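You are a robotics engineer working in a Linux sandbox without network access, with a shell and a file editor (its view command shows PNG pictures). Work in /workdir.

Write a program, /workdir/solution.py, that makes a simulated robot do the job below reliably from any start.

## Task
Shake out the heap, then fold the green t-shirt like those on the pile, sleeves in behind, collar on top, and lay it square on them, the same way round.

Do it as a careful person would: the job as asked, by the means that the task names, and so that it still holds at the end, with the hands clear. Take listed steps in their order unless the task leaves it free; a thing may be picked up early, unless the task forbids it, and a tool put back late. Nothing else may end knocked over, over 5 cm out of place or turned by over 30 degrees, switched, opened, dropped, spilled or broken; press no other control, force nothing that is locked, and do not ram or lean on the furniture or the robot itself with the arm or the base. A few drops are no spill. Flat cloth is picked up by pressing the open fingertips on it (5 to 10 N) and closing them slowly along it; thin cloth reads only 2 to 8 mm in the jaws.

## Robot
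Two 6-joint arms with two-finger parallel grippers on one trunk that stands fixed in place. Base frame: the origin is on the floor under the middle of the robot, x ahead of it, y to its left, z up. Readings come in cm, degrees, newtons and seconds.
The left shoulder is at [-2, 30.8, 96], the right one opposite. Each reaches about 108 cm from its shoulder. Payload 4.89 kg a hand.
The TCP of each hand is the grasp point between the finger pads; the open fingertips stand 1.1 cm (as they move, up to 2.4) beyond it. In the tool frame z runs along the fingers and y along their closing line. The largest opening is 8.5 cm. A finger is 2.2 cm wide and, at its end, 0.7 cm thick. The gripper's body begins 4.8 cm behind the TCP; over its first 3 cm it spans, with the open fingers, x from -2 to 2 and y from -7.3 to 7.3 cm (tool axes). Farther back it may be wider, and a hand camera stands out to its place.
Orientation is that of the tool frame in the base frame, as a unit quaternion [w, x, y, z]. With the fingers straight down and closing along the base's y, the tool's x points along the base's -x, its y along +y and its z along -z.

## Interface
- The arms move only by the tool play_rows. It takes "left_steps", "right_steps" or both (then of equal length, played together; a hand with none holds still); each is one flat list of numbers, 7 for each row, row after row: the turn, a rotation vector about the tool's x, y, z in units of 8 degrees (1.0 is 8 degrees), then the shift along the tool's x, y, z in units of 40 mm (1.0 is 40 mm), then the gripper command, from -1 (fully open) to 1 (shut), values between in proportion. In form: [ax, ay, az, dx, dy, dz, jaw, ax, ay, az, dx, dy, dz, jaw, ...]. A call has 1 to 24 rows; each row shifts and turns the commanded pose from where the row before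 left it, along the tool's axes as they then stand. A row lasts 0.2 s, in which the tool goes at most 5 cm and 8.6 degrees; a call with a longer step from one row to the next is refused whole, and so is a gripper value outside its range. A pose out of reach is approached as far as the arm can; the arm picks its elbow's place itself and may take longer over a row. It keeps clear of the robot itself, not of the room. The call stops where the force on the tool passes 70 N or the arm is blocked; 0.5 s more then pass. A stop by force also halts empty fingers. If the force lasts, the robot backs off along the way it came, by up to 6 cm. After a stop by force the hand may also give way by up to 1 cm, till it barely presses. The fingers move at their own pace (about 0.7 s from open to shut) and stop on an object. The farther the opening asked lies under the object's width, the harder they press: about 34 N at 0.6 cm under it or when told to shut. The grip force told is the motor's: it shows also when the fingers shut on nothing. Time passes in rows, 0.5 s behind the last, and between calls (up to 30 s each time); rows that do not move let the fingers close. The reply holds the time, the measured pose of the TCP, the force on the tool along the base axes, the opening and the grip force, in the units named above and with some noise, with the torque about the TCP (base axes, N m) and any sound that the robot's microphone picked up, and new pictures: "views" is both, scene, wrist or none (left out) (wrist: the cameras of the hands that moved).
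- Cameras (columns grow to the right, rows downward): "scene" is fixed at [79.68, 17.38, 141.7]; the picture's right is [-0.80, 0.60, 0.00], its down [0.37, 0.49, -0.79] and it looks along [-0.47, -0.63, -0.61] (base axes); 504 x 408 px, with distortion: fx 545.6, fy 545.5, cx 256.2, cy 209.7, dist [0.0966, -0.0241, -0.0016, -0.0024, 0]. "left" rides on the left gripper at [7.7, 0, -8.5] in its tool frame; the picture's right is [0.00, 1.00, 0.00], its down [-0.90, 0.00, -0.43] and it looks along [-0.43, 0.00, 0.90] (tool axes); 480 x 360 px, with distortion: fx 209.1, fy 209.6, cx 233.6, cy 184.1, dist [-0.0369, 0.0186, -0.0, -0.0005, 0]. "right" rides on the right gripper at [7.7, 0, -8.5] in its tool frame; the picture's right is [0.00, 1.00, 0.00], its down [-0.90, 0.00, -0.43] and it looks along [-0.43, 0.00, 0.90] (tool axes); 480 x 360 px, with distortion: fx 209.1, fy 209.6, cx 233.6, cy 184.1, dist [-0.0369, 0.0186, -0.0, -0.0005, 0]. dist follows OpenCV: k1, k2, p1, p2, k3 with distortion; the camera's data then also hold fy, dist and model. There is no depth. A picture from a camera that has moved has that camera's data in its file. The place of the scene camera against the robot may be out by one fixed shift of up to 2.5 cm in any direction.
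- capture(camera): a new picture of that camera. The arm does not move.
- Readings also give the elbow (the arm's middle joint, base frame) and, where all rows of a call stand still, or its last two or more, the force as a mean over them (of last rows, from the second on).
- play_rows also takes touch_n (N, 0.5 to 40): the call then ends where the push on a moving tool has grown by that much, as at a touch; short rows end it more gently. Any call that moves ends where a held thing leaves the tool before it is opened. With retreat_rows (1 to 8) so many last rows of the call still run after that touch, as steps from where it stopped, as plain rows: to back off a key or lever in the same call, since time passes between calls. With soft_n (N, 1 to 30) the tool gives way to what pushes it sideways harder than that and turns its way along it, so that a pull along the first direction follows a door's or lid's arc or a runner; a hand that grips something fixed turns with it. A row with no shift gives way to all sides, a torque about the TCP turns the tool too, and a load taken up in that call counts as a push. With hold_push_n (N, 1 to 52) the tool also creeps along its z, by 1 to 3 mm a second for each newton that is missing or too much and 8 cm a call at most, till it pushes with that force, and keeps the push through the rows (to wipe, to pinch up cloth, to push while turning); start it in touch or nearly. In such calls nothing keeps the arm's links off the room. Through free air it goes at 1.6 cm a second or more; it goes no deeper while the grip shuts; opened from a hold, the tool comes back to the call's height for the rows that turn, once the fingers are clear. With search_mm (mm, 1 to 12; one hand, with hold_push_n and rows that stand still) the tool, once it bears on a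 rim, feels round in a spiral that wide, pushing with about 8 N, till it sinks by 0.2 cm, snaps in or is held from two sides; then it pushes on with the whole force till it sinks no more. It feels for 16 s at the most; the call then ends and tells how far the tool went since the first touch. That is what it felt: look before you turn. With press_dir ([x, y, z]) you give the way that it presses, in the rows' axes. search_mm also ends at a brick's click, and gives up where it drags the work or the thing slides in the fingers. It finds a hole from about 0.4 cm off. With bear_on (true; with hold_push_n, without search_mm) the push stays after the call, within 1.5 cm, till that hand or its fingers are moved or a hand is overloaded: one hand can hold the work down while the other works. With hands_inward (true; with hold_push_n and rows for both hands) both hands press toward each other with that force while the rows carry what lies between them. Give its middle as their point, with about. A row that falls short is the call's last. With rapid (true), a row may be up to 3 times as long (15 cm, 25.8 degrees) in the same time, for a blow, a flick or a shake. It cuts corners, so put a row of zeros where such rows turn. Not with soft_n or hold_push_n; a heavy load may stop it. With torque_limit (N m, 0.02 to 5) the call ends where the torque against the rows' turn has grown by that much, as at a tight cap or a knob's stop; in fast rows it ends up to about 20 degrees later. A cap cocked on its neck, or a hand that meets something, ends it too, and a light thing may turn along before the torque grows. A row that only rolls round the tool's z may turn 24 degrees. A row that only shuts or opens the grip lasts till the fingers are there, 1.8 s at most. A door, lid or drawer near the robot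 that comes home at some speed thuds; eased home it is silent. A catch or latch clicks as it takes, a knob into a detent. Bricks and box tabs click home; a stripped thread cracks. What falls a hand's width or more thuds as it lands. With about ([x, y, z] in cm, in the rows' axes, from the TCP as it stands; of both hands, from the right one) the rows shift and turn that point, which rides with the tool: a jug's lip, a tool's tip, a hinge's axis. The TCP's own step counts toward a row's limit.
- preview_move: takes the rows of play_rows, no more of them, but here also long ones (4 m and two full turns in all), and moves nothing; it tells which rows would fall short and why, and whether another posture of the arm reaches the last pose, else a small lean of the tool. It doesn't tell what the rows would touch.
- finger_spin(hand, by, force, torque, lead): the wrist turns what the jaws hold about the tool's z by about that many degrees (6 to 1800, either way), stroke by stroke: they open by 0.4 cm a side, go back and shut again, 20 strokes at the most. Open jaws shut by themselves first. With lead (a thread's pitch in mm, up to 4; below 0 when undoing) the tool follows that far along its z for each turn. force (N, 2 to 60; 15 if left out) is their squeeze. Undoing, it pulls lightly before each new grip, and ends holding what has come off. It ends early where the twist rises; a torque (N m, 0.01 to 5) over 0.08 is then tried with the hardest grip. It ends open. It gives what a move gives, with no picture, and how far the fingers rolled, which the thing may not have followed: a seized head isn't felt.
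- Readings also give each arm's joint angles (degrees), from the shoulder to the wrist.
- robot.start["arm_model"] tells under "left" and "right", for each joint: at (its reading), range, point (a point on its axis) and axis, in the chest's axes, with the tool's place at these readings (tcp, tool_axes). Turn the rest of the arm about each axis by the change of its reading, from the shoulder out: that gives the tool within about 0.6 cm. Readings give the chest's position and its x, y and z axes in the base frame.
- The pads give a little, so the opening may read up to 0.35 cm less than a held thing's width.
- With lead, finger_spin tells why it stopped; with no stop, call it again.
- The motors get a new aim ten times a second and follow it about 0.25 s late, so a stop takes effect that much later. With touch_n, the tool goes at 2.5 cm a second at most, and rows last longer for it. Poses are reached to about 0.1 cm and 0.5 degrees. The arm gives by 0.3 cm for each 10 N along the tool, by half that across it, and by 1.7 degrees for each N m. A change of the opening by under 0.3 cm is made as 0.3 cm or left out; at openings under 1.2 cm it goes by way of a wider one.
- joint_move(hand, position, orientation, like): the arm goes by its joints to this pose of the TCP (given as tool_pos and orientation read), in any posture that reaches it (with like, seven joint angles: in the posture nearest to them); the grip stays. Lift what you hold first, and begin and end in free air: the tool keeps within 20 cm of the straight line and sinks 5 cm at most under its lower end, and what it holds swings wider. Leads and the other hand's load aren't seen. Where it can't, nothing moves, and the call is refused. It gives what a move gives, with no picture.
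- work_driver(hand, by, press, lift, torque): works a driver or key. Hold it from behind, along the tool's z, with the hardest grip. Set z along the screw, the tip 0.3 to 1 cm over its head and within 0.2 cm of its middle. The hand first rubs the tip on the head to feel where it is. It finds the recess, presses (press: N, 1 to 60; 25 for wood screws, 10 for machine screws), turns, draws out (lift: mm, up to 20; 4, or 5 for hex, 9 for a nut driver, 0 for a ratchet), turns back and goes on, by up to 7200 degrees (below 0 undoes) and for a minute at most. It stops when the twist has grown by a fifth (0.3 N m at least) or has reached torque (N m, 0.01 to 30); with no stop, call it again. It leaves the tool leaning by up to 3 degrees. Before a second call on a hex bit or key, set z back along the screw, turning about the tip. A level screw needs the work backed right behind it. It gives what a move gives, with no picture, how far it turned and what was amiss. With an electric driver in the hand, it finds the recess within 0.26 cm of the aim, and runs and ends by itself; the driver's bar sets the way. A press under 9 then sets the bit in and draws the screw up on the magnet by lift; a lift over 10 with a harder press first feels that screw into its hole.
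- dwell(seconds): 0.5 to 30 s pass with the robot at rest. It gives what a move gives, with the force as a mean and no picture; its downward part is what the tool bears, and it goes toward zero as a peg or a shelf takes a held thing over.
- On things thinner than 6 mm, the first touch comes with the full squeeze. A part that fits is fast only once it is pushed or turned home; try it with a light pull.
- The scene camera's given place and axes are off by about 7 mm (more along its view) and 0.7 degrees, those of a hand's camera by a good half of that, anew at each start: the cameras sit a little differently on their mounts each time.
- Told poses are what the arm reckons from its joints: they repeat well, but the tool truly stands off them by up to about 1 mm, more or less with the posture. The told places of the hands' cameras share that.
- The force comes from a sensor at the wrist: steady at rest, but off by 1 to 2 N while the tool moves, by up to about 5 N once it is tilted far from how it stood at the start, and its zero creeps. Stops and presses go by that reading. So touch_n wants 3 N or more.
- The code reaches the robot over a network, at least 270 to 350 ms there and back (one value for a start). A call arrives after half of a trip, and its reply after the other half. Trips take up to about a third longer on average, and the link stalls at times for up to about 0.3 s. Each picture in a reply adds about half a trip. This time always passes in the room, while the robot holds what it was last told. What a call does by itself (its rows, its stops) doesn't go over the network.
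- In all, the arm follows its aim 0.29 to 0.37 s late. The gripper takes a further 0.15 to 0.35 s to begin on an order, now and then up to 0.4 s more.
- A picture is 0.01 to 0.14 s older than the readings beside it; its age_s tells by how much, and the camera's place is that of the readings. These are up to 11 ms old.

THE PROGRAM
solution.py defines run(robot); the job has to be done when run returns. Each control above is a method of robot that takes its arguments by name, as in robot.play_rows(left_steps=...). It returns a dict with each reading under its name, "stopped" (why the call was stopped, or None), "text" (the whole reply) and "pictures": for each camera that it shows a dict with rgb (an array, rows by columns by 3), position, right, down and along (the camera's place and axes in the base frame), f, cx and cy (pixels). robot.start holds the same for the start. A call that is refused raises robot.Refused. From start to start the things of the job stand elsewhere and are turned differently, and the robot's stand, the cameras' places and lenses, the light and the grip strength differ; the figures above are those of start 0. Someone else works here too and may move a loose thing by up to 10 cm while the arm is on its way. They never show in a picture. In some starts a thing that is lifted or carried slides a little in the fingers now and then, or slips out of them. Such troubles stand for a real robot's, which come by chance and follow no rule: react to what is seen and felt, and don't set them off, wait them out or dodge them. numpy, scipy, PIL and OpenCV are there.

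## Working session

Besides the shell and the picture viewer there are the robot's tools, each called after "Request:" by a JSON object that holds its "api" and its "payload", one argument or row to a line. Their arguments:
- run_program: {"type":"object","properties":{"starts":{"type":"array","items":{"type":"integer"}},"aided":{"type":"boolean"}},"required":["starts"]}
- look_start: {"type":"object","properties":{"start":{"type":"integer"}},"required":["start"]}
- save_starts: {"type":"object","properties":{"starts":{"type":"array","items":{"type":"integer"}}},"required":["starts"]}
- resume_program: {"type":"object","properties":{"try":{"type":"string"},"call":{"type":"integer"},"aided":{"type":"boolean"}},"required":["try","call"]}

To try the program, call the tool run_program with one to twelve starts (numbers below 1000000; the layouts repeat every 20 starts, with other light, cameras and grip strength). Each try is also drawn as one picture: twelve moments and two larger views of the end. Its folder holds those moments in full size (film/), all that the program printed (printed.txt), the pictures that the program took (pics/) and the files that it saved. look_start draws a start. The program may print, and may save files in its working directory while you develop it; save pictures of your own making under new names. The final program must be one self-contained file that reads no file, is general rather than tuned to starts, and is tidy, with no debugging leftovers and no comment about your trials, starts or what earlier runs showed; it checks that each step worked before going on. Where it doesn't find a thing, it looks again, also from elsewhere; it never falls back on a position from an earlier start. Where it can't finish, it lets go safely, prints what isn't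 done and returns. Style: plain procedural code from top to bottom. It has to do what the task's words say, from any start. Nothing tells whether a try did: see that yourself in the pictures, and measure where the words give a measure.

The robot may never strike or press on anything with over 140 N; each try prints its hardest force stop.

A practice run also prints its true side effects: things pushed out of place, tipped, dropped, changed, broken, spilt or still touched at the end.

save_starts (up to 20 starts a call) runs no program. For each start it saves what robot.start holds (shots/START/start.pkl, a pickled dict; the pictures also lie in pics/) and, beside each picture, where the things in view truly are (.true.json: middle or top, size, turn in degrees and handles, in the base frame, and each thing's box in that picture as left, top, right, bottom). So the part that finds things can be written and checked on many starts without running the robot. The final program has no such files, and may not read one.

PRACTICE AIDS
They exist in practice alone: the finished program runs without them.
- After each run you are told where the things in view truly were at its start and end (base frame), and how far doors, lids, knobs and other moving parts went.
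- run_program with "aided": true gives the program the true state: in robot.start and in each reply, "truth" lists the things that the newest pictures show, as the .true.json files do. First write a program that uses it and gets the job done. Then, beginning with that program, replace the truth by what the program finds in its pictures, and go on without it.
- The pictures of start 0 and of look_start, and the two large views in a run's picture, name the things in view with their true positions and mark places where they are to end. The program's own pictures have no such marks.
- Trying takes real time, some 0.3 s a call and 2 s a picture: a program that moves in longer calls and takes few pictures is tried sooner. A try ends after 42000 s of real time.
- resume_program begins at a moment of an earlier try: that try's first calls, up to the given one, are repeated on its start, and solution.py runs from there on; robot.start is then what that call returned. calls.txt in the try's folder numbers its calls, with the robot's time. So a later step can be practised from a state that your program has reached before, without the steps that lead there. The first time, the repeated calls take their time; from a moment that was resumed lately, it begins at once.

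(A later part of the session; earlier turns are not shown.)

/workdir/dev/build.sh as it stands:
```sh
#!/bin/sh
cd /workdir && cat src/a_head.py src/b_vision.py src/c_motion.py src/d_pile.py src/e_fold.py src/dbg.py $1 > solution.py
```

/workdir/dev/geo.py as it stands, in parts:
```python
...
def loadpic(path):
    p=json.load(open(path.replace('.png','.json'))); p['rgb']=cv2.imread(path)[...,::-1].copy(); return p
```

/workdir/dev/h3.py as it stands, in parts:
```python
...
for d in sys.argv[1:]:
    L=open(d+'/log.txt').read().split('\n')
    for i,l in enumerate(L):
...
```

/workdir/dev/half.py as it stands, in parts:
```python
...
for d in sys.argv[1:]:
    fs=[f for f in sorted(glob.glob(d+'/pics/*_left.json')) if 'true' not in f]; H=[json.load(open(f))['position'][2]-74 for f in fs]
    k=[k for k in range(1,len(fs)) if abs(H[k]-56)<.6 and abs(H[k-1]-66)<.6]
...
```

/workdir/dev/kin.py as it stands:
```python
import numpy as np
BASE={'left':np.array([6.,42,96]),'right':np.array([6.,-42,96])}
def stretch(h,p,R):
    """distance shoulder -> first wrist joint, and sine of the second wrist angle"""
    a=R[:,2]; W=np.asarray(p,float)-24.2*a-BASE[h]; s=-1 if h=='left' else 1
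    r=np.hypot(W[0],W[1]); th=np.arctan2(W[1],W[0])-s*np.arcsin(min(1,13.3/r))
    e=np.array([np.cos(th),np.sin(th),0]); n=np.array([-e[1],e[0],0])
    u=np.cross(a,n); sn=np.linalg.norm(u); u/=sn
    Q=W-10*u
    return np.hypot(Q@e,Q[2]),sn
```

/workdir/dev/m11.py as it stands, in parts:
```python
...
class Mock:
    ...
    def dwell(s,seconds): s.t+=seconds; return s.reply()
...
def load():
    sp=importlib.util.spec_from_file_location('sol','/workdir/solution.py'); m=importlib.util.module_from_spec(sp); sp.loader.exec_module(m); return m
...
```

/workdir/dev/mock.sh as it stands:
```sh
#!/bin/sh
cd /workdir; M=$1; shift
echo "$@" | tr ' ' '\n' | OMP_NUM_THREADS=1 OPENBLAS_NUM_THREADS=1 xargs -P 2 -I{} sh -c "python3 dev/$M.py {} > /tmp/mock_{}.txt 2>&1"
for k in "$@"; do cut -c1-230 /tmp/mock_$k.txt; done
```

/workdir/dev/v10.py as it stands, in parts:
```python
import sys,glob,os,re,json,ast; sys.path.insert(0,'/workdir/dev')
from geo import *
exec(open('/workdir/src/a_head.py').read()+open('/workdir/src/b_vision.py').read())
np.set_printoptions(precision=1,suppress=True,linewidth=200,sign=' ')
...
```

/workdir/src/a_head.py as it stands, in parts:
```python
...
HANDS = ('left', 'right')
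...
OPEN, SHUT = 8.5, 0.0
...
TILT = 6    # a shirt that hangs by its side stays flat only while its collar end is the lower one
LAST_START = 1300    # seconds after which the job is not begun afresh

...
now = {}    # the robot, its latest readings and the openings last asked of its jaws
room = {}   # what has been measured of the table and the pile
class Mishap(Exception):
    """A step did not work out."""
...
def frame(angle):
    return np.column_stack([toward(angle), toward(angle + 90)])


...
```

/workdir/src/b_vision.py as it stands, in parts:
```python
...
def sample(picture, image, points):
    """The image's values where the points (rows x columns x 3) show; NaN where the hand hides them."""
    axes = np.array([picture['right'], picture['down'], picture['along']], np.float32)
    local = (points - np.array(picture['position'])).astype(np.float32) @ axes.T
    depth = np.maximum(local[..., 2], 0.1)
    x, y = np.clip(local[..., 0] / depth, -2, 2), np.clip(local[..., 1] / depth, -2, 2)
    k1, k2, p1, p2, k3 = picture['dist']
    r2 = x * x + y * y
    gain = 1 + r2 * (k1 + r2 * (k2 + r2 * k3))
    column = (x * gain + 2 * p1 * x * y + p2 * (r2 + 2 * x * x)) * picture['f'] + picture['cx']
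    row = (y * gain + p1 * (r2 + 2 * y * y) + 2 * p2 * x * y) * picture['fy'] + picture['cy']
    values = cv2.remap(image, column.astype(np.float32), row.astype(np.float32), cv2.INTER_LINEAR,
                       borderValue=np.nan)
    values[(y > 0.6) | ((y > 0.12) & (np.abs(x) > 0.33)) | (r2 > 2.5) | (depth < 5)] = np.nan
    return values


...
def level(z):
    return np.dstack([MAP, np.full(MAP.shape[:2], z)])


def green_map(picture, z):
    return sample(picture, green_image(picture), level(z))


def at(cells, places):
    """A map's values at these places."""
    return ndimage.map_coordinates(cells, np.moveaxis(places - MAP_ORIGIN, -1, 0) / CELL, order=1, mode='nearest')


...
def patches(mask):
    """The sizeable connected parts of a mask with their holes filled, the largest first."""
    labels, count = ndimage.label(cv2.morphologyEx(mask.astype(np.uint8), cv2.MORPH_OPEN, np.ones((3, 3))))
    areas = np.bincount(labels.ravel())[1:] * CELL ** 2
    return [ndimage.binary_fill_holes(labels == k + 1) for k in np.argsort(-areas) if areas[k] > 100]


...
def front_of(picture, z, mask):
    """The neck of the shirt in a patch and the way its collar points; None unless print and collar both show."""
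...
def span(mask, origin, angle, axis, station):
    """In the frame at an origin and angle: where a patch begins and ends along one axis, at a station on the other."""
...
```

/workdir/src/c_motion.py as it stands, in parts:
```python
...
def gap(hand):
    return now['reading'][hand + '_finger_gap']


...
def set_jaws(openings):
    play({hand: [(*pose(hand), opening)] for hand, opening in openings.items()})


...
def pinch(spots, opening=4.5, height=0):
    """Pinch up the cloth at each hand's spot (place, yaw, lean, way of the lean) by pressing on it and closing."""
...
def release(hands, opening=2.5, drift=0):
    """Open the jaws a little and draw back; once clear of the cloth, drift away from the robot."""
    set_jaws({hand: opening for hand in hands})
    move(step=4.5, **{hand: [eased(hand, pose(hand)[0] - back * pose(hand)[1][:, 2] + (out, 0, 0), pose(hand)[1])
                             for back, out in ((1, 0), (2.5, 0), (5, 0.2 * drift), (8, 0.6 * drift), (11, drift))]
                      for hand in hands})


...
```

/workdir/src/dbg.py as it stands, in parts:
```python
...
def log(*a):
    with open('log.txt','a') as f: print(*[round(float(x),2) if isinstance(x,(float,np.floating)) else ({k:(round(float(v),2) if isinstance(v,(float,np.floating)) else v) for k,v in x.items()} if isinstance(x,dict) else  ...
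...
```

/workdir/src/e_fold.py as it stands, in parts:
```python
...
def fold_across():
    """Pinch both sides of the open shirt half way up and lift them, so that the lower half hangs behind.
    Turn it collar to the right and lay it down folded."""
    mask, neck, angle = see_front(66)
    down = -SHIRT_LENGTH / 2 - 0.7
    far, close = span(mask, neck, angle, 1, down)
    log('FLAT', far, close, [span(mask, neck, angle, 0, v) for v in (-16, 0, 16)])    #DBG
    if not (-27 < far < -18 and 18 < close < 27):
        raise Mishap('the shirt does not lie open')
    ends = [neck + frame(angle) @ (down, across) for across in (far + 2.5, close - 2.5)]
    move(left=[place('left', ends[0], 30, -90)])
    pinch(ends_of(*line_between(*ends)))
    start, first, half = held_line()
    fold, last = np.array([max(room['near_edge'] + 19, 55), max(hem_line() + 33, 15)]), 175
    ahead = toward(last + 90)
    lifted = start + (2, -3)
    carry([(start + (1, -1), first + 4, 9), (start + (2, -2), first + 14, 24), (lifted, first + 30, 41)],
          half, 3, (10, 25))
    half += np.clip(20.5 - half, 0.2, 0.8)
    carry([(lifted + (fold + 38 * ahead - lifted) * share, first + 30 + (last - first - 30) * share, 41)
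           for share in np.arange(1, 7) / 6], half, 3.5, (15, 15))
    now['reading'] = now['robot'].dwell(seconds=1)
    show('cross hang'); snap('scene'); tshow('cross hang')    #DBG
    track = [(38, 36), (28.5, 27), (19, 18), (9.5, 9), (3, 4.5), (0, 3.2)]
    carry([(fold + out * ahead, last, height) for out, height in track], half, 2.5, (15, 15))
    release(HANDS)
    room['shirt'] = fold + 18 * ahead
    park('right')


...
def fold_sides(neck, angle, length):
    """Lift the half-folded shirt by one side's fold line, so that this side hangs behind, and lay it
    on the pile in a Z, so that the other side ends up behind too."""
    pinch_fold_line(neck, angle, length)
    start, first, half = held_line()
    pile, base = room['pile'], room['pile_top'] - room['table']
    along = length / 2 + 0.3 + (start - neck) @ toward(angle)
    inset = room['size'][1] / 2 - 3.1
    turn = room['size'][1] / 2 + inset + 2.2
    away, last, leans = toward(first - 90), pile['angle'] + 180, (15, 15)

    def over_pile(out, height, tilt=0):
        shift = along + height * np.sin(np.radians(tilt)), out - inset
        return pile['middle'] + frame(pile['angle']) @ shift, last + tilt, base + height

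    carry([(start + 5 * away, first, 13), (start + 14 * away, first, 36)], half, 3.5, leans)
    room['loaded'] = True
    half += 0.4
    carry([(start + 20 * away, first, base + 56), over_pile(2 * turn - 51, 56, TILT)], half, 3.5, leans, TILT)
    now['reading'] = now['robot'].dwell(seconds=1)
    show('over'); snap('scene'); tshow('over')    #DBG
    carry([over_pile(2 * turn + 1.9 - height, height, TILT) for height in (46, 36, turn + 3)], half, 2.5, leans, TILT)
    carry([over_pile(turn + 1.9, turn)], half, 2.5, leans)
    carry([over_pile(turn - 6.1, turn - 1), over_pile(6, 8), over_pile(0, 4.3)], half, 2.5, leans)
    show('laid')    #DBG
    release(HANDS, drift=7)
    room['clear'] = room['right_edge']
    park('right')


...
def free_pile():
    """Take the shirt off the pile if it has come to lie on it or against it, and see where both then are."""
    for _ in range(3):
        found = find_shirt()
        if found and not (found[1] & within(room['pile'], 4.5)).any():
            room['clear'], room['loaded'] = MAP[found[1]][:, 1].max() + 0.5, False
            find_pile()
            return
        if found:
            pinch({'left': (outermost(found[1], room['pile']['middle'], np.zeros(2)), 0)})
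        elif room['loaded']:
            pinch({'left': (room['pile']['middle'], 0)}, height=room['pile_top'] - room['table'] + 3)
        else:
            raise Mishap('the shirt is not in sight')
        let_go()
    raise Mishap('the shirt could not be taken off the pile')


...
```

View /workdir/view/c.jpg

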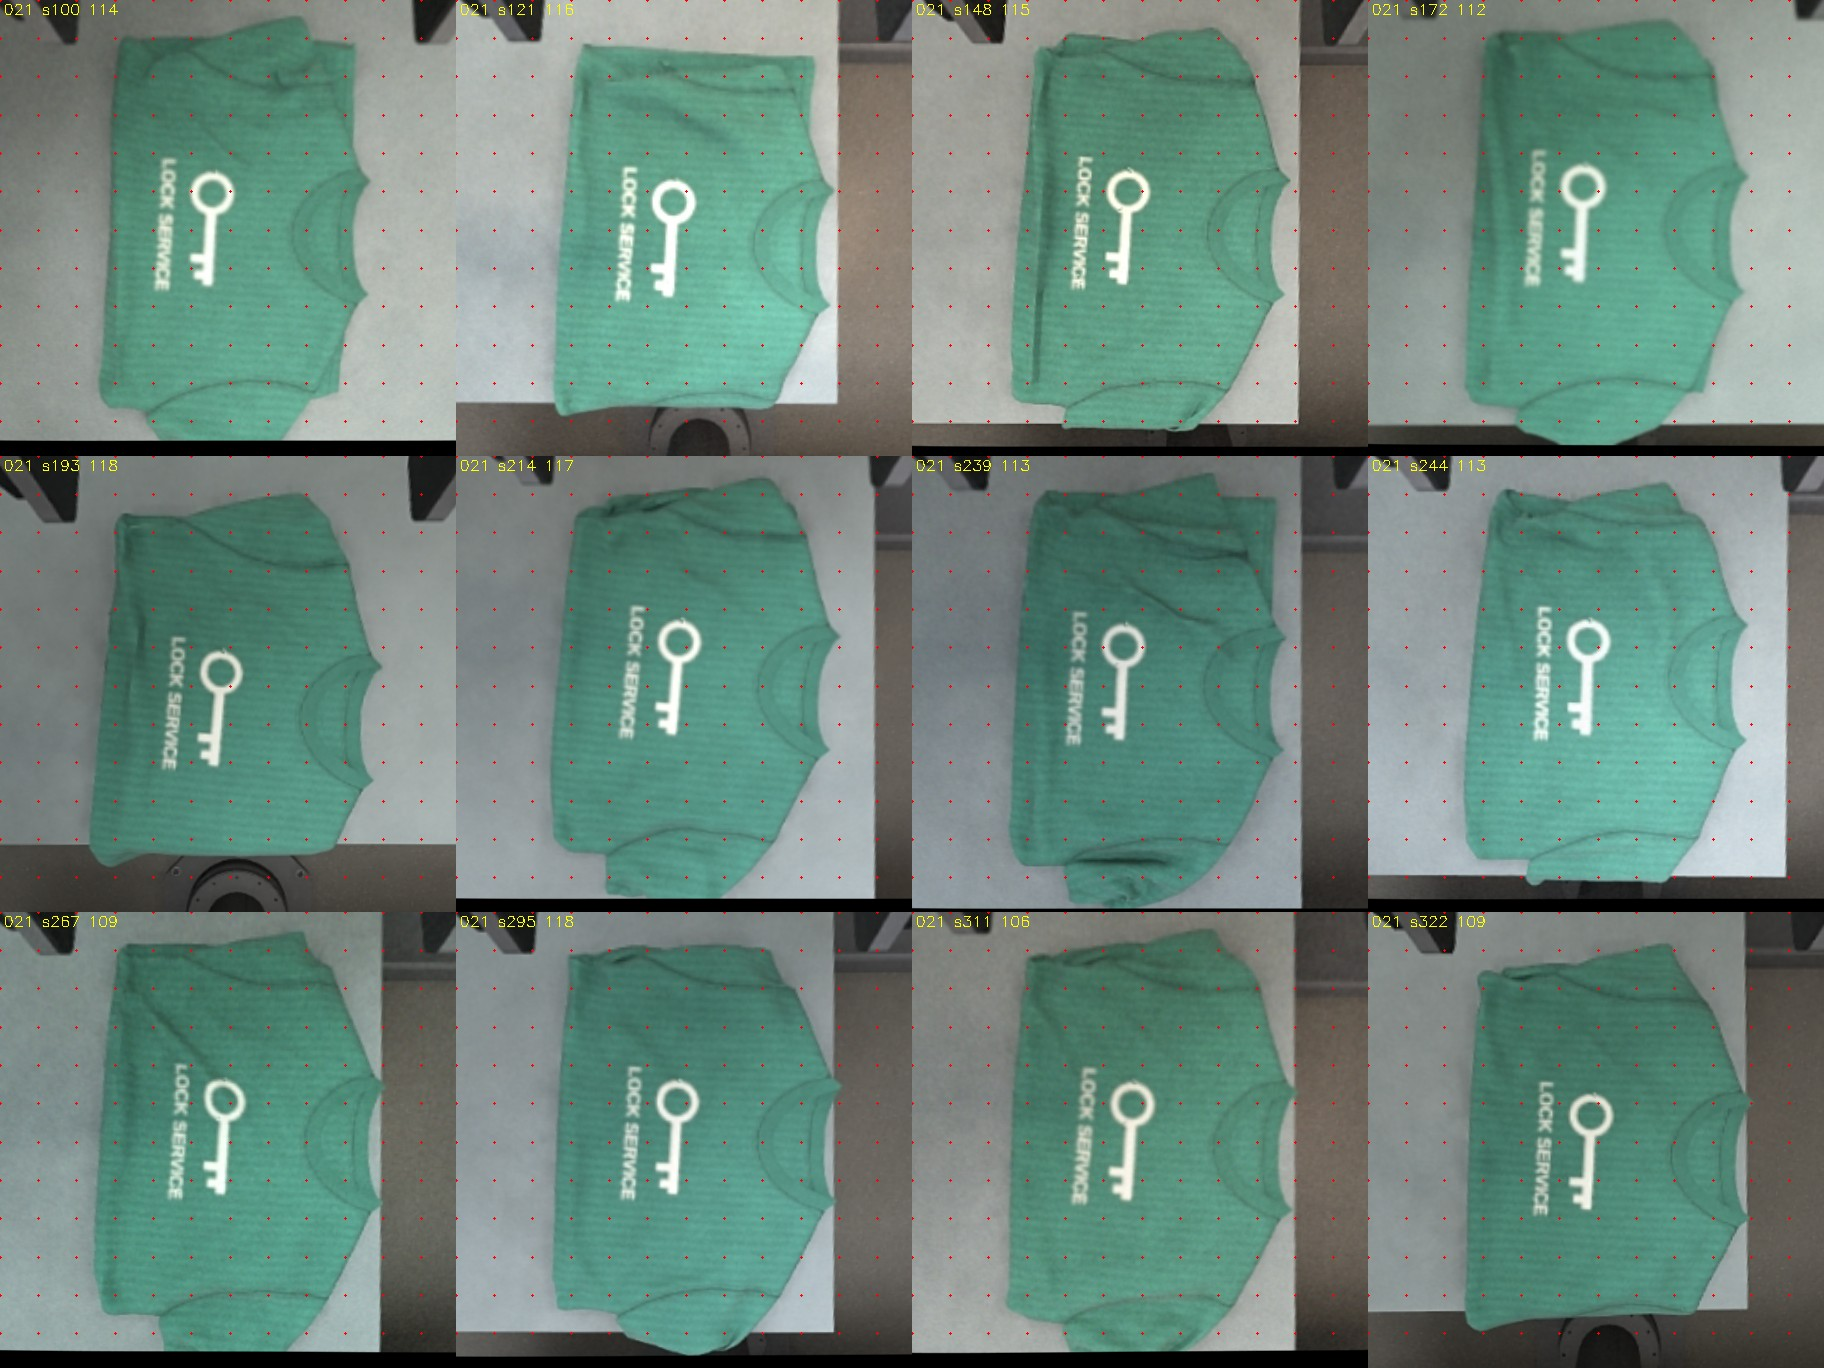

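View /workdir/view/a.jpg

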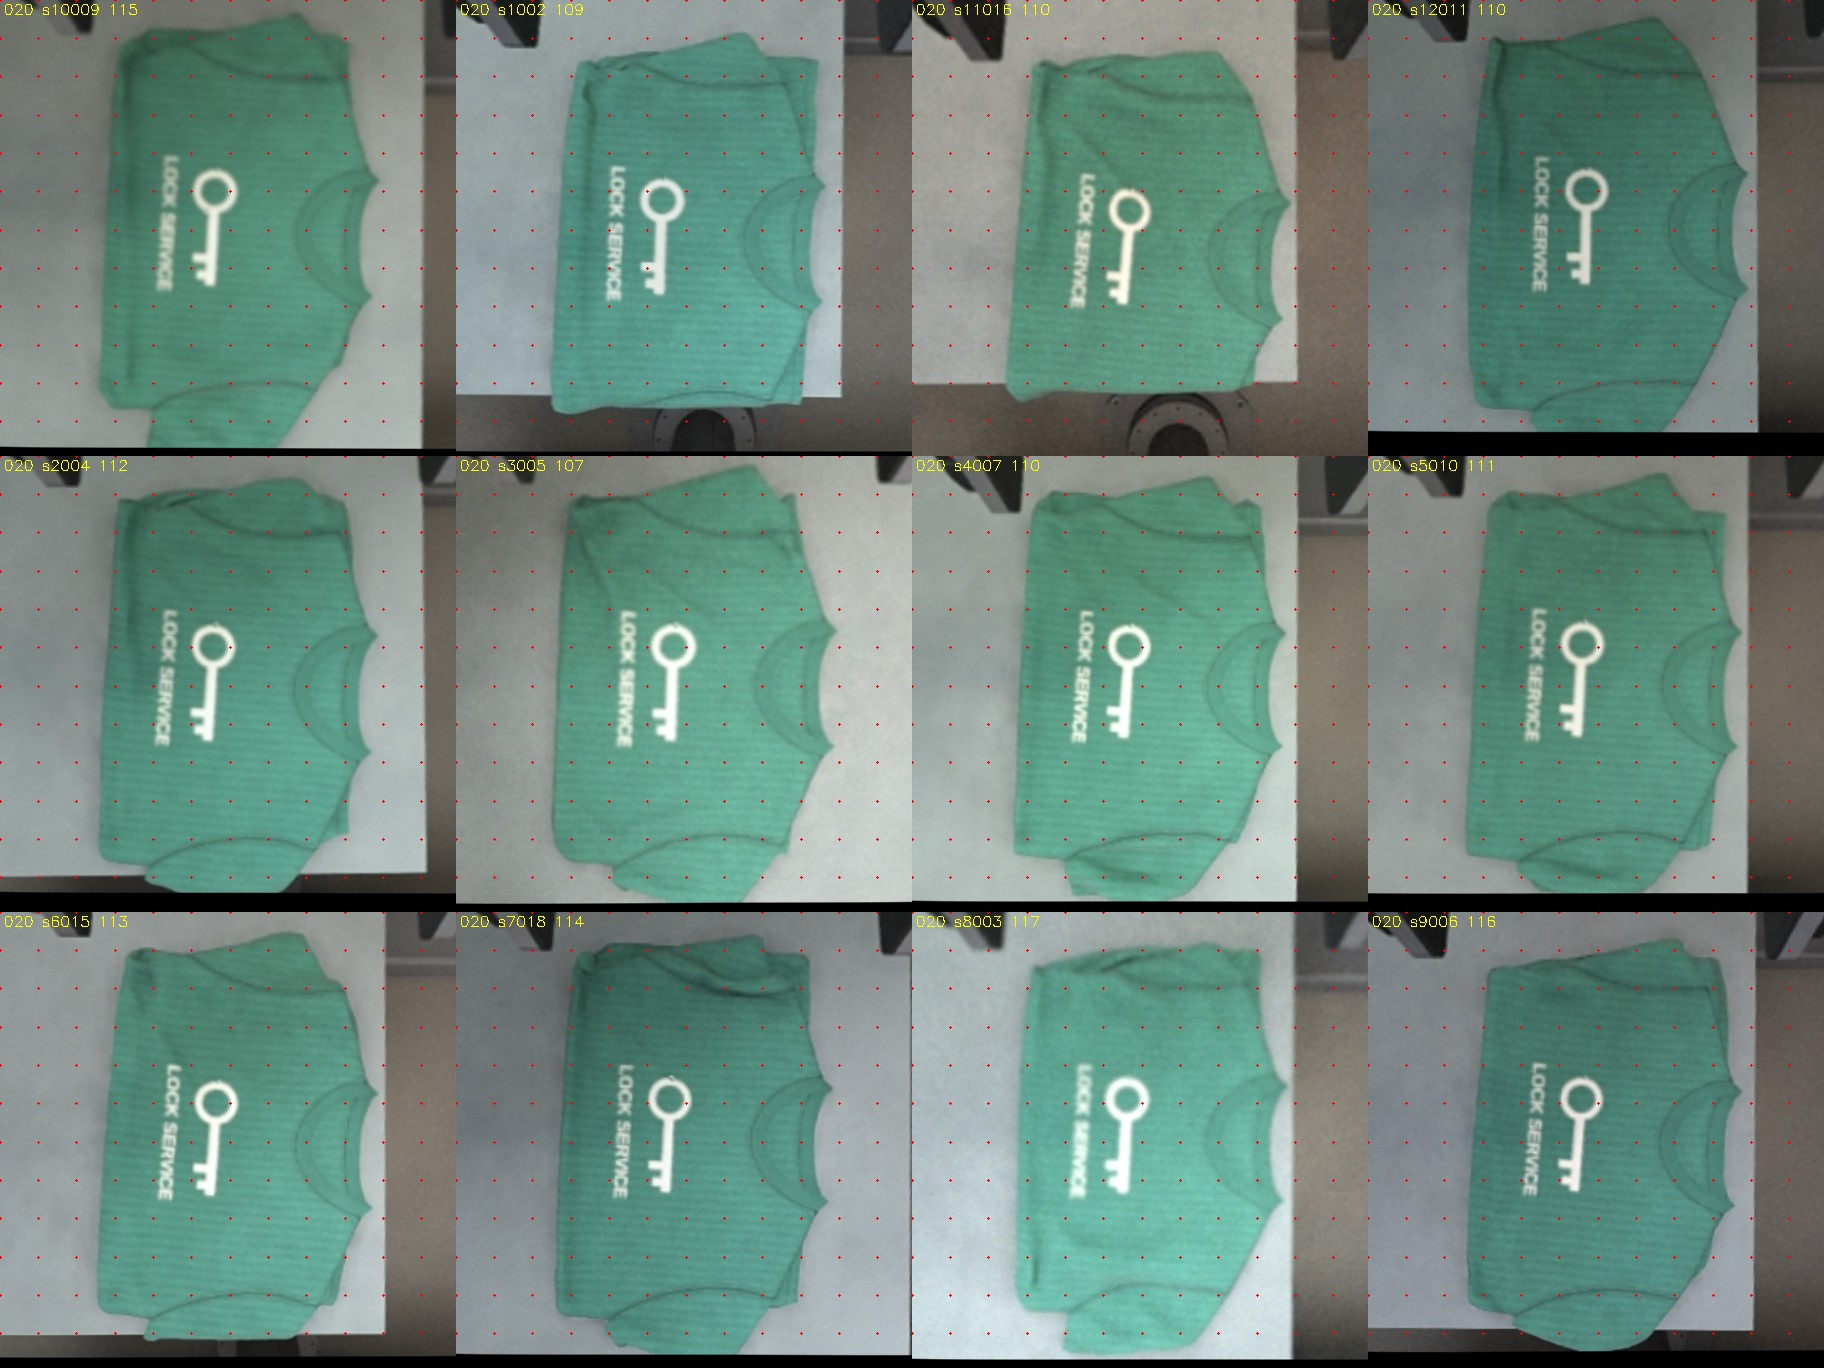

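```bash
cd /workdir; cat > dev/v11.py <<'E'
import sys,glob,os,re,json; sys.path.insert(0,'/workdir/dev')
from geo import *
exec(open('/workdir/src/a_head.py').read()+open('/workdir/src/b_vision.py').read())
np.set_printoptions(precision=2,suppress=True,linewidth=200,sign=' ')
for d in sys.argv[1:]:
    fs=[f for f in sorted(glob.glob(d+'/pics/*_left.json')) if 'true' not in f]; H=[json.load(open(f))['position'][2]-74 for f in fs]
    ks=[k for k in range(1,len(fs)) if abs(H[k]-56)<.6 and abs(H[k-1]-66)<.6]
    L=open(d+'/log.txt').read().split('\n'); I=[i for i,l in enumerate(L) if l.startswith('cross hang')]
    for k,i in zip(ks,I):
        p=loadpic(fs[k][:-4]+'png'); m=patches(green_map(p,74.8)>.5)[0]; f=front_of(p,75,m)
        if not f: continue
        ln=-span(m,*f,0,-12)[0]; lm=-span(m,*f,0,0)[0]
        g=np.log(p['rgb'][...,1].astype(np.float32)+8); g=sample(p,g,level(75.5))
        prof=np.array([[at(np.nan_to_num(g),(f[0]+frame(f[1])@(-span(m,*f,0,v)[0]*-1+u,v))[None])[0] for u in np.arange(1,6,.5)] for v in (-16,-12,-8,-4,0,4,8,12,16)])
        j=max(j for j in range(i) if L[j].startswith('pinched'))
        print('%-15s'%d[5:],'L %.1f %.1f'%(ln,lm),'ridge %.3f'%np.median(np.ptp(prof,axis=1)),'pinch',re.findall(r'gap (\S+) g (\S+)',L[j]),'hang',re.findall(r'gap (\S+) g (\S+)',L[i]))
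E
python3 dev/v11.py runs/020* runs/021* | sort -k6 -n
```

```text
020_start5010   L 33.2 33.4 ridge 0.044 pinch [('0.35', '27.1'), ('0.4', '16.3')] hang [('0.32', '27.3'), ('0.35', '26.9')]
020_start6015   L 33.6 33.6 ridge 0.053 pinch [('0.36', '36.7'), ('0.36', '37.1')] hang [('0.36', '36.7'), ('0.31', '36.9')]
020_start12011  L 34.7 34.6 ridge 0.060 pinch [('0.32', '30.5'), ('0.37', '43.8')] hang [('0.32', '30.2'), ('0.37', '43.8')]
020_start3005   L 34.7 34.6 ridge 0.064 pinch [('0.35', '10.5'), ('0.4', '33.5')] hang [('0.33', '8.9'), ('0.35', '34.0')]
021_start311    L 34.5 34.9 ridge 0.064 pinch [('0.31', '40.9'), ('0.44', '41.7')] hang [('0.29', '38.9'), ('0.39', '41.9')]
021_start214    L 34.7 34.9 ridge 0.067 pinch [('0.32', '42.2'), ('0.35', '30.0')] hang [('0.32', '41.9'), ('0.35', '29.1')]
020_start2004   L 33.3 33.4 ridge 0.069 pinch [('0.4', '24.5'), ('0.55', '17.5')] hang [('0.4', '24.6'), ('0.48', '15.8')]
020_start4007   L 33.0 33.3 ridge 0.069 pinch [('0.4', '8.5'), ('0.4', '31.8')] hang [('0.4', '7.9'), ('0.36', '30.3')]
020_start9006   L 32.9 33.1 ridge 0.071 pinch [('0.41', '14.9'), ('0.68', '10.8')] hang [('0.36', '13.5'), ('0.56', '5.7')]
021_start244    L 35.0 34.5 ridge 0.073 pinch [('0.41', '27.3'), ('0.32', '11.9')] hang [('0.35', '27.1'), ('0.32', '10.2')]
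021_start322    L 34.8 35.1 ridge 0.073 pinch [('0.43', '12.2'), ('0.65', '8.1')] hang [('0.4', '11.1'), ('0.56', '5.5')]
021_start295    L 34.8 34.9 ridge 0.077 pinch [('0.23', '32.8'), ('0.43', '32.7')] hang [('0.2', '31.2'), ('0.4', '33.2')]
021_start121    L 33.5 33.6 ridge 0.080 pinch [('0.37', '21.7'), ('0.37', '21.6')] hang [('0.33', '21.3'), ('0.37', '22.2')]
020_start10009  L 33.2 33.4 ridge 0.085 pinch [('0.36', '23.0'), ('0.4', '22.6')] hang [('0.33', '22.8'), ('0.36', '22.9')]
020_start8003   L 32.9 33.3 ridge 0.090 pinch [('0.32', '27.9'), ('0.47', '27.9')] hang [('0.32', '28.2'), ('0.4', '27.6')]
020_start11016  L 33.9 33.7 ridge 0.092 pinch [('0.41', '22.8'), ('0.53', '32.9')] hang [('0.41', '22.5'), ('0.43', '32.8')]
021_start100    L 32.6 32.4 ridge 0.100 pinch [('0.32', '32.6'), ('0.36', '11.5')] hang [('0.32', '32.7'), ('0.36', '10.9')]
021_start239    L 33.2 33.4 ridge 0.103 pinch [('0.35', '30.3'), ('0.35', '38.6')] hang [('0.35', '30.3'), ('0.35', '38.8')]
021_start193    L 35.0 34.7 ridge 0.107 pinch [('0.39', '12.9'), ('0.36', '36.4')] hang [('0.39', '12.2'), ('0.33', '36.6')]
020_start1002   L 32.9 32.7 ridge 0.112 pinch [('0.38', '26.2'), ('0.48', '29.5')] hang [('0.35', '25.6'), ('0.38', '29.6')]
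020_start7018   L 33.7 33.7 ridge 0.128 pinch [('0.37', '23.8'), ('0.37', '23.8')] hang [('0.37', '24.4'), ('0.37', '23.9')]
021_start267    L 36.0 35.5 ridge 0.142 pinch [('0.36', '24.2'), ('0.45', '23.8')] hang [('0.36', '24.0'), ('0.36', '23.6')]
021_start172    L 34.0 33.9 ridge 0.157 pinch [('0.35', '26.2'), ('0.35', '26.1')] hang [('0.32', '26.2'), ('0.35', '25.9')]
021_start148    L 33.5 33.3 ridge 0.272 pinch [('0.36', '39.8'), ('0.43', '13.5')] hang [('0.32', '39.8'), ('0.4', '11.6')]
```

```bash
cd /workdir; cp -r src old/src_021; python3 - <<'E'
import re
p='src/e_fold.py'; s=open(p).read()
s=s.replace("turn = room['size'][1] / 2 + inset + 2.2","turn = room['size'][1] / 2 + inset + 1.2")
s=s.replace("for out, height in track], half, 2.5, (15, 15))\n    release(HANDS)","for out, height in track], half, 2.5, (25, 0))\n    release(HANDS)")
s=s.replace("""            pinch({'left': (room['pile']['middle'], 0)}, height=room['pile_top'] - room['table'] + 3)
""","""            shoulder = room['pile']['middle'] + frame(room['pile']['angle']) @ (room['size'] * (0.4, -0.4))
            pinch({'left': (shoulder, 0)}, height=room['pile_top'] - room['table'] + 3)
""")
open(p,'w').write(s)
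p='src/a_head.py'; s=open(p).read()
s=s.replace("LAST_START = 1300","LAST_START = 1150")
open(p,'w').write(s)
E
diff -r old/src_021 src; cat dev/m11.py; cat dev/mock.py | head -150
```

```text
diff -r old/src_021/a_head.py src/a_head.py
17c17
< LAST_START = 1300    # seconds after which the job is not begun afresh
---
> LAST_START = 1150    # seconds after which the job is not begun afresh
diff -r old/src_021/e_fold.py src/e_fold.py
205c205
<     carry([(fold + out * ahead, last, height) for out, height in track], half, 2.5, (15, 15))
---
>     carry([(fold + out * ahead, last, height) for out, height in track], half, 2.5, (25, 0))
256c256
<     turn = room['size'][1] / 2 + inset + 2.2
---
>     turn = room['size'][1] / 2 + inset + 1.2
345c345,346
<             pinch({'left': (room['pile']['middle'], 0)}, height=room['pile_top'] - room['table'] + 3)
---
>             shoulder = room['pile']['middle'] + frame(room['pile']['angle']) @ (room['size'] * (0.4, -0.4))
>             pinch({'left': (shoulder, 0)}, height=room['pile_top'] - room['table'] + 3)
import sys,pickle,numpy as np,json,os,importlib.util,traceback,cv2,time
from scipy.spatial.transform import Rotation as Rot
sys.path.insert(0,'/workdir/dev')
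from kin import stretch,BASE
L={}; exec(open('/workdir/dev/lib.py').read()+open('/workdir/dev/lib2.py').read()+open('/workdir/dev/lib3.py').read(),L)
LAYS={0:(50.5,28.8,12,-50,23,56.3,-37.7),1:(63.9,58.4,15,-20,33.5,77.7,-8.1),2:(62.9,55.9,-13,-20.5,37.5,74.8,-9.2),3:(49.7,80,13,1,23.5,56.8,19.2),4:(56.2,52.7,-4,-25,33,71,-4),5:(49.9,24.9,-7,-50.5,23,55.5,-36.8),6:(58.7,66.9,-10,-15,28,61,3),7:(51.3,64.1,-1,-15.5,23,61.6,6.7),8:(55.5,65.9,-6,-9.5,33,71.4,9.3),9:(47.1,56,11,-25.5,18,51.3,-4.8),10:(54.4,64.9,-18,-10,25,63,11),11:(45.7,70.2,-8,-5,18.5,60.8,13.3),12:(59.1,38.8,17,-35,27.5,62.9,-19.6),13:(67.8,44.6,14,-35.5,38.5,78.5,-20.5),14:(46.9,49.2,-1,-25,18,59.5,-4.2),15:(57.9,67.2,20,-15.5,28.5,63.3,7.2),16:(65.3,61.5,-19,-15.5,38.5,71,-1),17:(60.3,98.1,-10,20,35,76.6,36.8),18:(50.4,46.6,10,-29.5,23,64.5,-12.3),19:(44.2,64.1,5,-14.5,18.5,58.2,-.6)}
def fr(a): a=np.radians(a); return np.array([[np.cos(a),-np.sin(a)],[np.sin(a),np.cos(a)]])
HALF=[(0,0),(4,.5),(7.6,2.2),(9,.8),(21,-4.5),(37,-15.3),(29.7,-28),(24.7,-26),(24,-65.5)]
def sym(h): h=np.array(h,float)[:,::-1]; return np.vstack([h,h[::-1]*(1,-1)])
SHIRT=sym(HALF); FOLD=lambda L,W=28:sym([(0,0),(7.6,2.2),(9,.8),(W/2,-1.5),(W/2,2.2-L)])
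PRINT=[np.array([(-15,-7),(-15,7),(-21,7),(-19,-7)],float),np.array([(-23,-9),(-23,9),(-25,9),(-25,-9)],float)]
class Refused(Exception): pass
class Mock:
    Refused=Refused
    def __init__(s,k,m):
        s.start=pickle.load(open(f'/workdir/shots/{k}/start.pkl','rb')); s.r=dict(s.start); s.t=0; s.n=0; s.k=k; s.m=m; s.P={}; s.J={h:-1 for h in BASE}
        for h in BASE:
            w,x,y,z=s.r[h+'_orientation']; s.P[h]=[np.array(s.r[h+'_tool_pos']),Rot.from_quat([x,y,z,w]).as_matrix()]
        s.j6={h:0 for h in BASE}; v=LAYS[k]; s.pile=[np.array(v[:2]),v[2]]; s.yr,s.xn=v[3:5]; s.onpile=False
        s.shirt=(np.array([(12*np.cos(a)*(1+.2*(i==1)),12*np.sin(a)*(1+.2*(i==1))) for i,a in enumerate(np.arange(8)*np.pi/4)]),np.array(v[5:7]),0,False)
        s.heap=s.shirt[0]; s.fail=[]
        p=s.start['pictures']['left']; u,v=np.meshgrid(np.arange(480),np.arange(360)); s.ray=np.dstack([(u-p['cx'])/p['f'],(v-p['cy'])/p['fy'],1+0*u])
    def stack(s): return [f.name for f in traceback.extract_stack()]
    def reply(s,stopped=None):
        r=dict(s.r); s.n+=1; s.t+=.9; r['t']=round(s.t,1); r['stopped']=stopped
        for h in BASE:
            r[h+'_tool_pos']=np.round(s.P[h][0],2).tolist(); x,y,z,w=Rot.from_matrix(s.P[h][1]).as_quat(); r[h+'_orientation']=[w,x,y,z]
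            r[h+'_finger_gap']=max(.6,(1-s.J[h])*4.25); r[h+'_grasp_force']=30 if s.J[h]==1 else 0
        return r
    def play_rows(s,left_steps=None,right_steps=None,rapid=False,**kw):
        warn={}; st={h:np.reshape(v,(-1,7)) for h,v in (('left',left_steps),('right',right_steps)) if v is not None}
        n={len(v) for v in st.values()}; assert len(n)==1; n=n.pop(); assert 1<=n<=24; names=s.stack(); stop=None; was=dict(s.J)
        for i in range(n):
            for h,rows in st.items():
                row=rows[i]; m=3 if rapid else 1
                assert np.linalg.norm(row[3:6])*4<=5*m and np.linalg.norm(row[:3])*8<=8.6*m and abs(row[6])<=1,row
                p,R=s.P[h]; p=p+R@row[3:6]*4; R=R@Rot.from_rotvec(row[:3]*8,degrees=True).as_matrix(); s.P[h]=[p,R]; s.J[h]=row[6]
                if 'touch_n' in kw:
                    lo=75.1+(1-row[6])*2.1*abs(R[2,1])+(4.8 if np.linalg.norm(p[:2]-s.pile[0])<10 else 0)
                    if p[2]<lo: p[2]=lo; stop='touch'
                d,sn=stretch(h,p,R); W=p-24.2*R[:,2]-BASE[h]; r=np.hypot(*W[:2])
                if d>81.3: warn[h+' far']=max(warn.get(h+' far',(0,)),(round(d,1),np.round(p).tolist()))
                if d<18 or r<17: warn[h+' near']=(round(d,1),round(r),np.round(p))
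                if sn<.35: warn[h+' sing']=(round(sn,2),np.round(p))
                th=np.arctan2(W[1],W[0])-(-1 if h=='left' else 1)*np.arcsin(min(1,13.3/r)); nn=np.array([-np.sin(th),np.cos(th),0]); u=np.cross(R[:,2],nn)
                j=np.degrees(np.arctan2(-u@R[:,1],-u@R[:,0]))
                if abs(j)>170 or abs(j-s.j6[h])>180: warn[h+' j6']=(round(j),np.round(p))
                s.j6[h]=j
            for h in st:
                K=L['links'](h,*s.P[h])[0]; w=(np.array([s.xn+80,s.yr+153])-(K[...,:2].max(1)+L['RAD'][:,None])).min(1)
                if w.min()<2: warn['wall']=min(warn.get('wall',(99,)),(round(w.min(),1),h,L['NAMES'][w.argmin()]))
            G=L['gaps'](L['links']('left',*s.P['left'])[0],L['links']('right',*s.P['right'])[0]); c=G.min()
            if c<4:
                a,b=np.unravel_index(G.argmin(),G.shape); warn['clear']=min(warn.get('clear',(99,)),(round(c,1),L['NAMES'][a],L['NAMES'][b]))
            if stop: break
        s.t+=.2*n
        if s.fail and s.fail[0][0] in names and 'let_go' not in names:
            s.fail[0][1]=int(s.fail[0][1])-1
            if s.fail[0][1]==0: stop='injected in '+s.fail.pop(0)[0]; print('  ',stop)
        if warn: print('  start',s.k,[(f.name,f.lineno) for f in traceback.extract_stack() if 'solution' in f.filename and f.name not in ('play','move','run','carry','trouble_in','fold_shirt')][-2:],str(warn).replace("np.float64","").replace("array",""))
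        if 'release' in names and any(was[h]==1 and s.J[h]<1 for h in st):
            l,r=s.P['left'][0][:2],s.P['right'][0][:2]
            if 'let_go' in names:
                h=list(st)[0]; s.shirt=(s.heap,s.P[h][0][:2]-9,0,False); s.onpile=False
            elif 'lay_diagonal' in names: s.shirt=(np.vstack([SHIRT[:8],[(-65.5,24)],SHIRT[12:]]),l+(-31.5,-14),137,True)
            elif 'lay_flat' in names: s.shirt=(np.vstack([SHIRT[:5],[(-26,23),(-65.5,23)],SHIRT[9:]]),l+(22,7.2),90,True)
            elif 'fold_across' in names:
                a=np.degrees(np.arctan2(*(l-r)[::-1]))+90; s.shirt=(sym(HALF[:8]+[(24,-34)]),(l+r)/2+fr(a)@(33.5,0),a,True)
            elif 'fold_sides' in names:
                a=np.degrees(np.arctan2(*(l-r)[::-1]))-180; s.shirt=(FOLD(35.5),s.pile[0]+fr(s.pile[1])@(15.5,0),s.pile[1],True); s.onpile=True
        return s.reply(stop)
    def dwell(s,seconds): s.t+=seconds; return s.reply()
    def capture(s,camera):
        s.t+=.6
        if camera=='scene': return {'pictures':s.start['pictures']}
        p,R=s.P[camera]; pic=dict(s.start['pictures']['left']); pic['dist']=[0]*5
        A=np.array([[0,1,0],[-.9026,0,-.4305],[-.4305,0,.9026]])@R.T; o=p+R@(7.7,0,-8.5); pic.update(position=o,right=A[0],down=A[1],along=A[2])
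        d=s.ray@A; im=np.full((360,480,3),(80,72,68),np.uint8)
        def poly(P,z,col):
            c=(np.c_[P,np.full(len(P),z)]-o)@A.T
            if (c[:,2]>1).all(): cv2.fillPoly(im,[np.round((c[:,:2]/c[:,2:]*(pic['f'],pic['fy'])+(pic['cx'],pic['cy']))*16).astype(np.int32)],col,cv2.LINE_AA,4)
        q=o+d*((74-o[2])/np.minimum(d[...,2:],-1e-3)); im[(q[...,0]>s.xn)&(q[...,0]<s.xn+80)&(q[...,1]>s.yr)&(q[...,1]<s.yr+153)]=(170,174,172)
        c,a=s.pile; poly(np.array([(1,1),(1,-1),(-1,-1),(-1,1)])*(19,15.5)@fr(a).T+c,74.9,(160,110,60))
        for P,c,a,pr,z in ((FOLD(35,27.7),c+fr(a)@(15.3,0),a,True,78),(*s.shirt,80.5 if s.onpile else 75)):
            poly(P@fr(a).T+c,z,(75,150,122))
            for Q in PRINT*pr: poly(Q@fr(a).T+c,z+.2,(230,230,225))
        pic['rgb']=im; return {'pictures':{camera:pic}}
def load():
    sp=importlib.util.spec_from_file_location('sol','/workdir/solution.py'); m=importlib.util.module_from_spec(sp); sp.loader.exec_module(m); return m
def go(k):
    m=load(); r=Mock(k,m); ns=m.next_stop; rng=np.random.default_rng(k)
    def next_stop(here,goal):
        stop=ns(here,goal)
        if stop is None: return None
        d=stop-here+rng.normal(size=3)*(.6,.6,1.5); c=r.pile[0]+d[:2]
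        if r.onpile: r.shirt=(r.shirt[0],c+fr(d[2])@(r.shirt[1]-r.pile[0]),r.shirt[2]+d[2],True)
        r.pile=[c,r.pile[1]+d[2]]; return stop
    def front_of(picture,z,mask):
        c=m.MAP[mask].mean(0)
        if np.linalg.norm(c-r.pile[0])<8: return r.pile[0]+fr(r.pile[1])@(17.4,0),m.wrap(r.pile[1])
        return (r.shirt[1],m.wrap(r.shirt[2])) if r.shirt[3] else None
    m.front_of=front_of; m.creases=lambda p,z:0*m.MAP[...,0]
    r.fail=[f.split(':') for f in os.environ.get('FAIL','').split()]
    m.LAST_START=3000; m.next_stop=next_stop; m.lowest_tip=lambda pics,hold:hold+(-.5,-9,-76.5)
    m.run(r); print(k,'t',round(r.t),r.n,[l.strip()[:90] for l in open('log.txt') if 'MISHAP' in l or l.startswith('home')],sum('PUSH' in l for l in open('log.txt')))
if __name__=='__main__':
    D='/tmp/m'+sys.argv[1]; os.makedirs(D,exist_ok=True); os.chdir(D)
    for k in map(int,sys.argv[1:]): open('log.txt','w'); go(k)
import sys,pickle,numpy as np,json,os,importlib.util
from scipy.spatial.transform import Rotation as Rot
sys.path.insert(0,'/workdir/dev')
from kin import stretch,BASE
class Refused(Exception): pass
class Mock:
    Refused=Refused
    def __init__(s,k,truthf=None):
        s.start=pickle.load(open(f'/workdir/shots/{k}/start.pkl','rb')); s.r=dict(s.start); s.t=0; s.n=0; s.truthf=truthf; s.k=k
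        s.P={}
        for h in BASE:
            w,x,y,z=s.r[h+'_orientation']; s.P[h]=[np.array(s.r[h+'_tool_pos']),Rot.from_quat([x,y,z,w]).as_matrix()]
        if truthf: s.start['truth']=truthf(s)
        s.j6={h:0 for h in BASE}
    def reply(s):
        r=dict(s.r); s.n+=1; s.t+=.9; r['t']=round(s.t,1)
        for h in BASE:
            r[h+'_tool_pos']=np.round(s.P[h][0],2).tolist(); x,y,z,w=Rot.from_matrix(s.P[h][1]).as_quat(); r[h+'_orientation']=[w,x,y,z]
        if s.truthf: r['truth']=s.truthf(s)
        return r
    def play_rows(s,left_steps=None,right_steps=None,rapid=False,**kw):
        warn={}
        st={h:np.reshape(v,(-1,7)) for h,v in (('left',left_steps),('right',right_steps)) if v is not None}
        n={len(v) for v in st.values()}; assert len(n)==1; n=n.pop(); assert 1<=n<=24
        for i in range(n):
            for h,rows in st.items():
                row=rows[i]; m=3 if rapid else 1
                assert np.linalg.norm(row[3:6])*4<=5*m and np.linalg.norm(row[:3])*8<=8.6*m and abs(row[6])<=1,row
                p,R=s.P[h]; p=p+R@row[3:6]*4; R=R@Rot.from_rotvec(row[:3]*8,degrees=True).as_matrix(); s.P[h]=[p,R]
                d,sn=stretch(h,p,R); W=p-24.2*R[:,2]-BASE[h]; r=np.hypot(*W[:2])
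                if d>81.3: warn[h+' far']=(round(d,1),np.round(p))
                if d<24 or r<17: warn[h+' near']=(round(d,1),round(r),np.round(p))
                if sn<.35: warn[h+' sing']=(round(sn,2),np.round(p))
                th=np.arctan2(W[1],W[0])-(-1 if h=='left' else 1)*np.arcsin(min(1,13.3/r)); nn=np.array([-np.sin(th),np.cos(th),0]); u=np.cross(R[:,2],nn)
                j=np.degrees(np.arctan2(-u@R[:,1],-u@R[:,0])); 
                if abs(j)>170 or abs(j-s.j6[h])>180: warn[h+' j6']=(round(j),np.round(p))
                s.j6[h]=j
            dd=np.linalg.norm(s.P['left'][0]-s.P['right'][0])
            if dd<18: warn['close']=round(dd)
        s.t+=.2*n
        if warn: print('  start',s.k,'c',s.n+1,'line',[f.lineno for f in __import__('traceback').extract_stack() if f.name=='run'],str(warn).replace("np.float64","").replace("array",""))
        return s.reply()
    def dwell(s,seconds): s.t+=seconds; return s.reply()
    def capture(s,camera): return {'pictures':s.start['pictures'],**({'truth':s.truthf(s)} if s.truthf else {})}
def load():
    sp=importlib.util.spec_from_file_location('sol','/workdir/solution.py'); m=importlib.util.module_from_spec(sp); sp.loader.exec_module(m); return m
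```

```bash
cd /workdir; sed -i 's/LAST_START/PATIENCE/' src/*.py dev/m11.py; cat > dev/e13.py <<'E'

# recovery tests: one forced failure in each layout
CASES={(56.2,52.7):'inspect',(50.5,28.8):'inspect',(49.7,80):'inspect',(67.8,44.6):('over','left'),(47.1,56):('over','right'),
       (65.3,61.5):('side hold','left'),(50.4,46.6):('side hold','right'),(58.7,66.9):('cross hang','right'),(54.4,64.9):('high','left'),
       (49.9,24.9):('over','left','right'),(45.7,70.2):'find_fold_line',(62.9,55.9):('cross hang','left')}
class Enough(BaseException): pass
def case():
    if 'home' not in room: return ''
    if 'case' not in now: now['case']=CASES[min(CASES,key=lambda k:np.linalg.norm(room['home'][:2]-k))]; log('CASE',now['case'])
    return now['case']
_show,_inspect,_ffl,_run,_play=show,inspect,find_fold_line,run,play
def show(tag=''):
    _show(tag); c=case()
    if c and c[0]==tag:
        now['case']=''; set_jaws({h:4 for h in c[1:]}); now['reading']=now['robot'].dwell(seconds=.5); set_jaws({h:SHUT for h in c[1:]})
        now['reading']=dict(now['reading'],**{h+'_finger_gap':0 for h in c[1:] if gap(h)>.55})
        raise Mishap('forced slip')
def inspect():
    _inspect()
    if case()=='inspect': now['case']=''; raise Mishap('forced')
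def find_fold_line():
    r=_ffl()
    if case()=='find_fold_line': now['case']=''; raise Mishap('forced')
    return r
def play(*a,**k):
    if now['reading']['t']>PATIENCE+120: raise Enough
    _play(*a,**k)
PATIENCE=780
def run(robot):
    try: _run(robot)
    except Enough: log('CUT')
E
dev/build.sh; timeout 570 dev/mock.sh m11 0 1 2 3 4 5 6 7 8 9 10 11 12 13 14 15 16 18 19 2>&1
```

```text
  start 0 [('outcome', 979), ('fold_across', 862)] {'clear': ((3.8), 'camera', 'upper')}
0 t 344 102 [] 6
  start 1 [('outcome', 979), ('fold_across', 862)] {'clear': ((3.7), 'camera', 'upper')}
1 t 342 102 [] 6
  start 2 [('fold_across', 854), ('pinch', 448)] {'clear': ((2.0), 'elbow', 'hand')}
  start 2 [('outcome', 979), ('fold_across', 862)] {'clear': ((3.8), 'camera', 'upper')}
2 t 351 106 [] 7
  start 3 [('fold_across', 854), ('pinch', 448)] {'clear': ((0.9), 'upper', 'w2')}
  start 3 [('outcome', 979), ('fold_sides', 933)] {'clear': ((2.9), 'shoulder', 'w2')}
  start 3 [('release', 463), ('set_jaws', 425)] {'clear': ((2.9), 'shoulder', 'w2')}
  start 3 [('fold_sides', 935), ('release', 464)] {'clear': ((3.6), 'upper', 'w2')}
3 t 364 109 [] 7
  start 4 [('outcome', 979), ('fold_across', 862)] {'clear': ((3.8), 'camera', 'upper')}
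4 t 352 107 [] 7
  start 5 [('outcome', 979), ('fold_across', 862)] {'clear': ((3.8), 'camera', 'upper')}
5 t 341 100 [] 6
  start 6 [('fold_across', 854), ('pinch', 448)] {'clear': ((3.5), 'upper', 'hand')}
6 t 351 106 [] 7
  start 7 [('fold_across', 854), ('pinch', 448)] {'clear': ((3.6), 'upper', 'hand')}
7 t 322 97 [] 5
  start 8 [('fold_across', 854), ('pinch', 448)] {'clear': ((3.1), 'upper', 'hand')}
8 t 332 99 [] 5
  start 9 [('outcome', 979), ('lay_flat', 825)] {'wall': ((1.8), 'left', 'fingers')}
  start 9 [('outcome', 979), ('fold_across', 862)] {'clear': ((3.8), 'camera', 'upper')}
  start 9 [('measure_pile', 558), ('look', 495)] {'left j6': (-173, ([ 61.,  81., 108.]))}
9 t 343 103 [] 6
  start 10 [('fold_across', 854), ('pinch', 448)] {'clear': ((2.9), 'upper', 'hand')}
10 t 321 97 [] 5
  start 11 [('outcome', 979), ('lay_flat', 825)] {'wall': ((1.6), 'right', 'fingers')}
  start 11 [('fold_across', 854), ('pinch', 448)] {'clear': ((2.7), 'upper', 'w2')}
  start 11 [('outcome', 979), ('fold_sides', 933)] {'clear': ((3.3), 'shoulder', 'knuckles')}
  start 11 [('release', 463), ('set_jaws', 425)] {'clear': ((3.3), 'shoulder', 'knuckles')}
  start 11 [('fold_sides', 935), ('release', 464)] {'clear': ((2.0), 'shoulder', 'knuckles')}
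11 t 325 97 [] 5
  start 12 [('outcome', 979), ('fold_across', 862)] {'clear': ((3.8), 'camera', 'upper')}
12 t 342 101 [] 6
  start 13 [('outcome', 979), ('fold_across', 862)] {'clear': ((3.8), 'hand', 'elbow')}
13 t 339 102 [] 6
  start 14 [('outcome', 979), ('lay_flat', 825)] {'wall': ((1.7), 'right', 'fingers')}
  start 14 [('outcome', 979), ('fold_across', 862)] {'clear': ((3.7), 'camera', 'upper')}
  start 14 [('outcome', 979), ('fold_across', 867)] {'clear': ((4.0), 'camera', 'upper')}
14 t 339 102 [] 6
  start 15 [('fold_across', 854), ('pinch', 448)] {'clear': ((3.6), 'upper', 'hand')}
15 t 344 103 [] 6
  start 16 [('fold_across', 854), ('pinch', 448)] {'clear': ((1.0), 'elbow', 'hand')}
16 t 356 106 [] 7
  start 18 [('outcome', 979), ('fold_across', 862)] {'clear': ((3.8), 'camera', 'upper')}
18 t 358 107 [] 7
  start 19 [('outcome', 979), ('lay_flat', 825)] {'wall': ((1.7), 'right', 'fingers')}
  start 19 [('fold_across', 854), ('pinch', 448)] {'clear': ((3.7), 'upper', 'hand')}
19 t 340 102 [] 6
```

```bash
cd /workdir; dev/build.sh dev/e13.py; timeout 500 dev/mock.sh m11 4 13 2>&1 | grep -v "clear\|wall"
```

```text
4 t 615 188 ['MISHAP fold_shirt: forced t 292.8 | l [52.06, 69.18, 109.0] F[0.0, 0.0, 0.0] gap 8.5 g 0 j'] 9
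13 t 566 175 ['MISHAP fold_shirt: forced slip t 270.5 | l [45.58, 48.47, 136.27] F[0.0, 0.0, 0.0] gap 0 g'] 8
```

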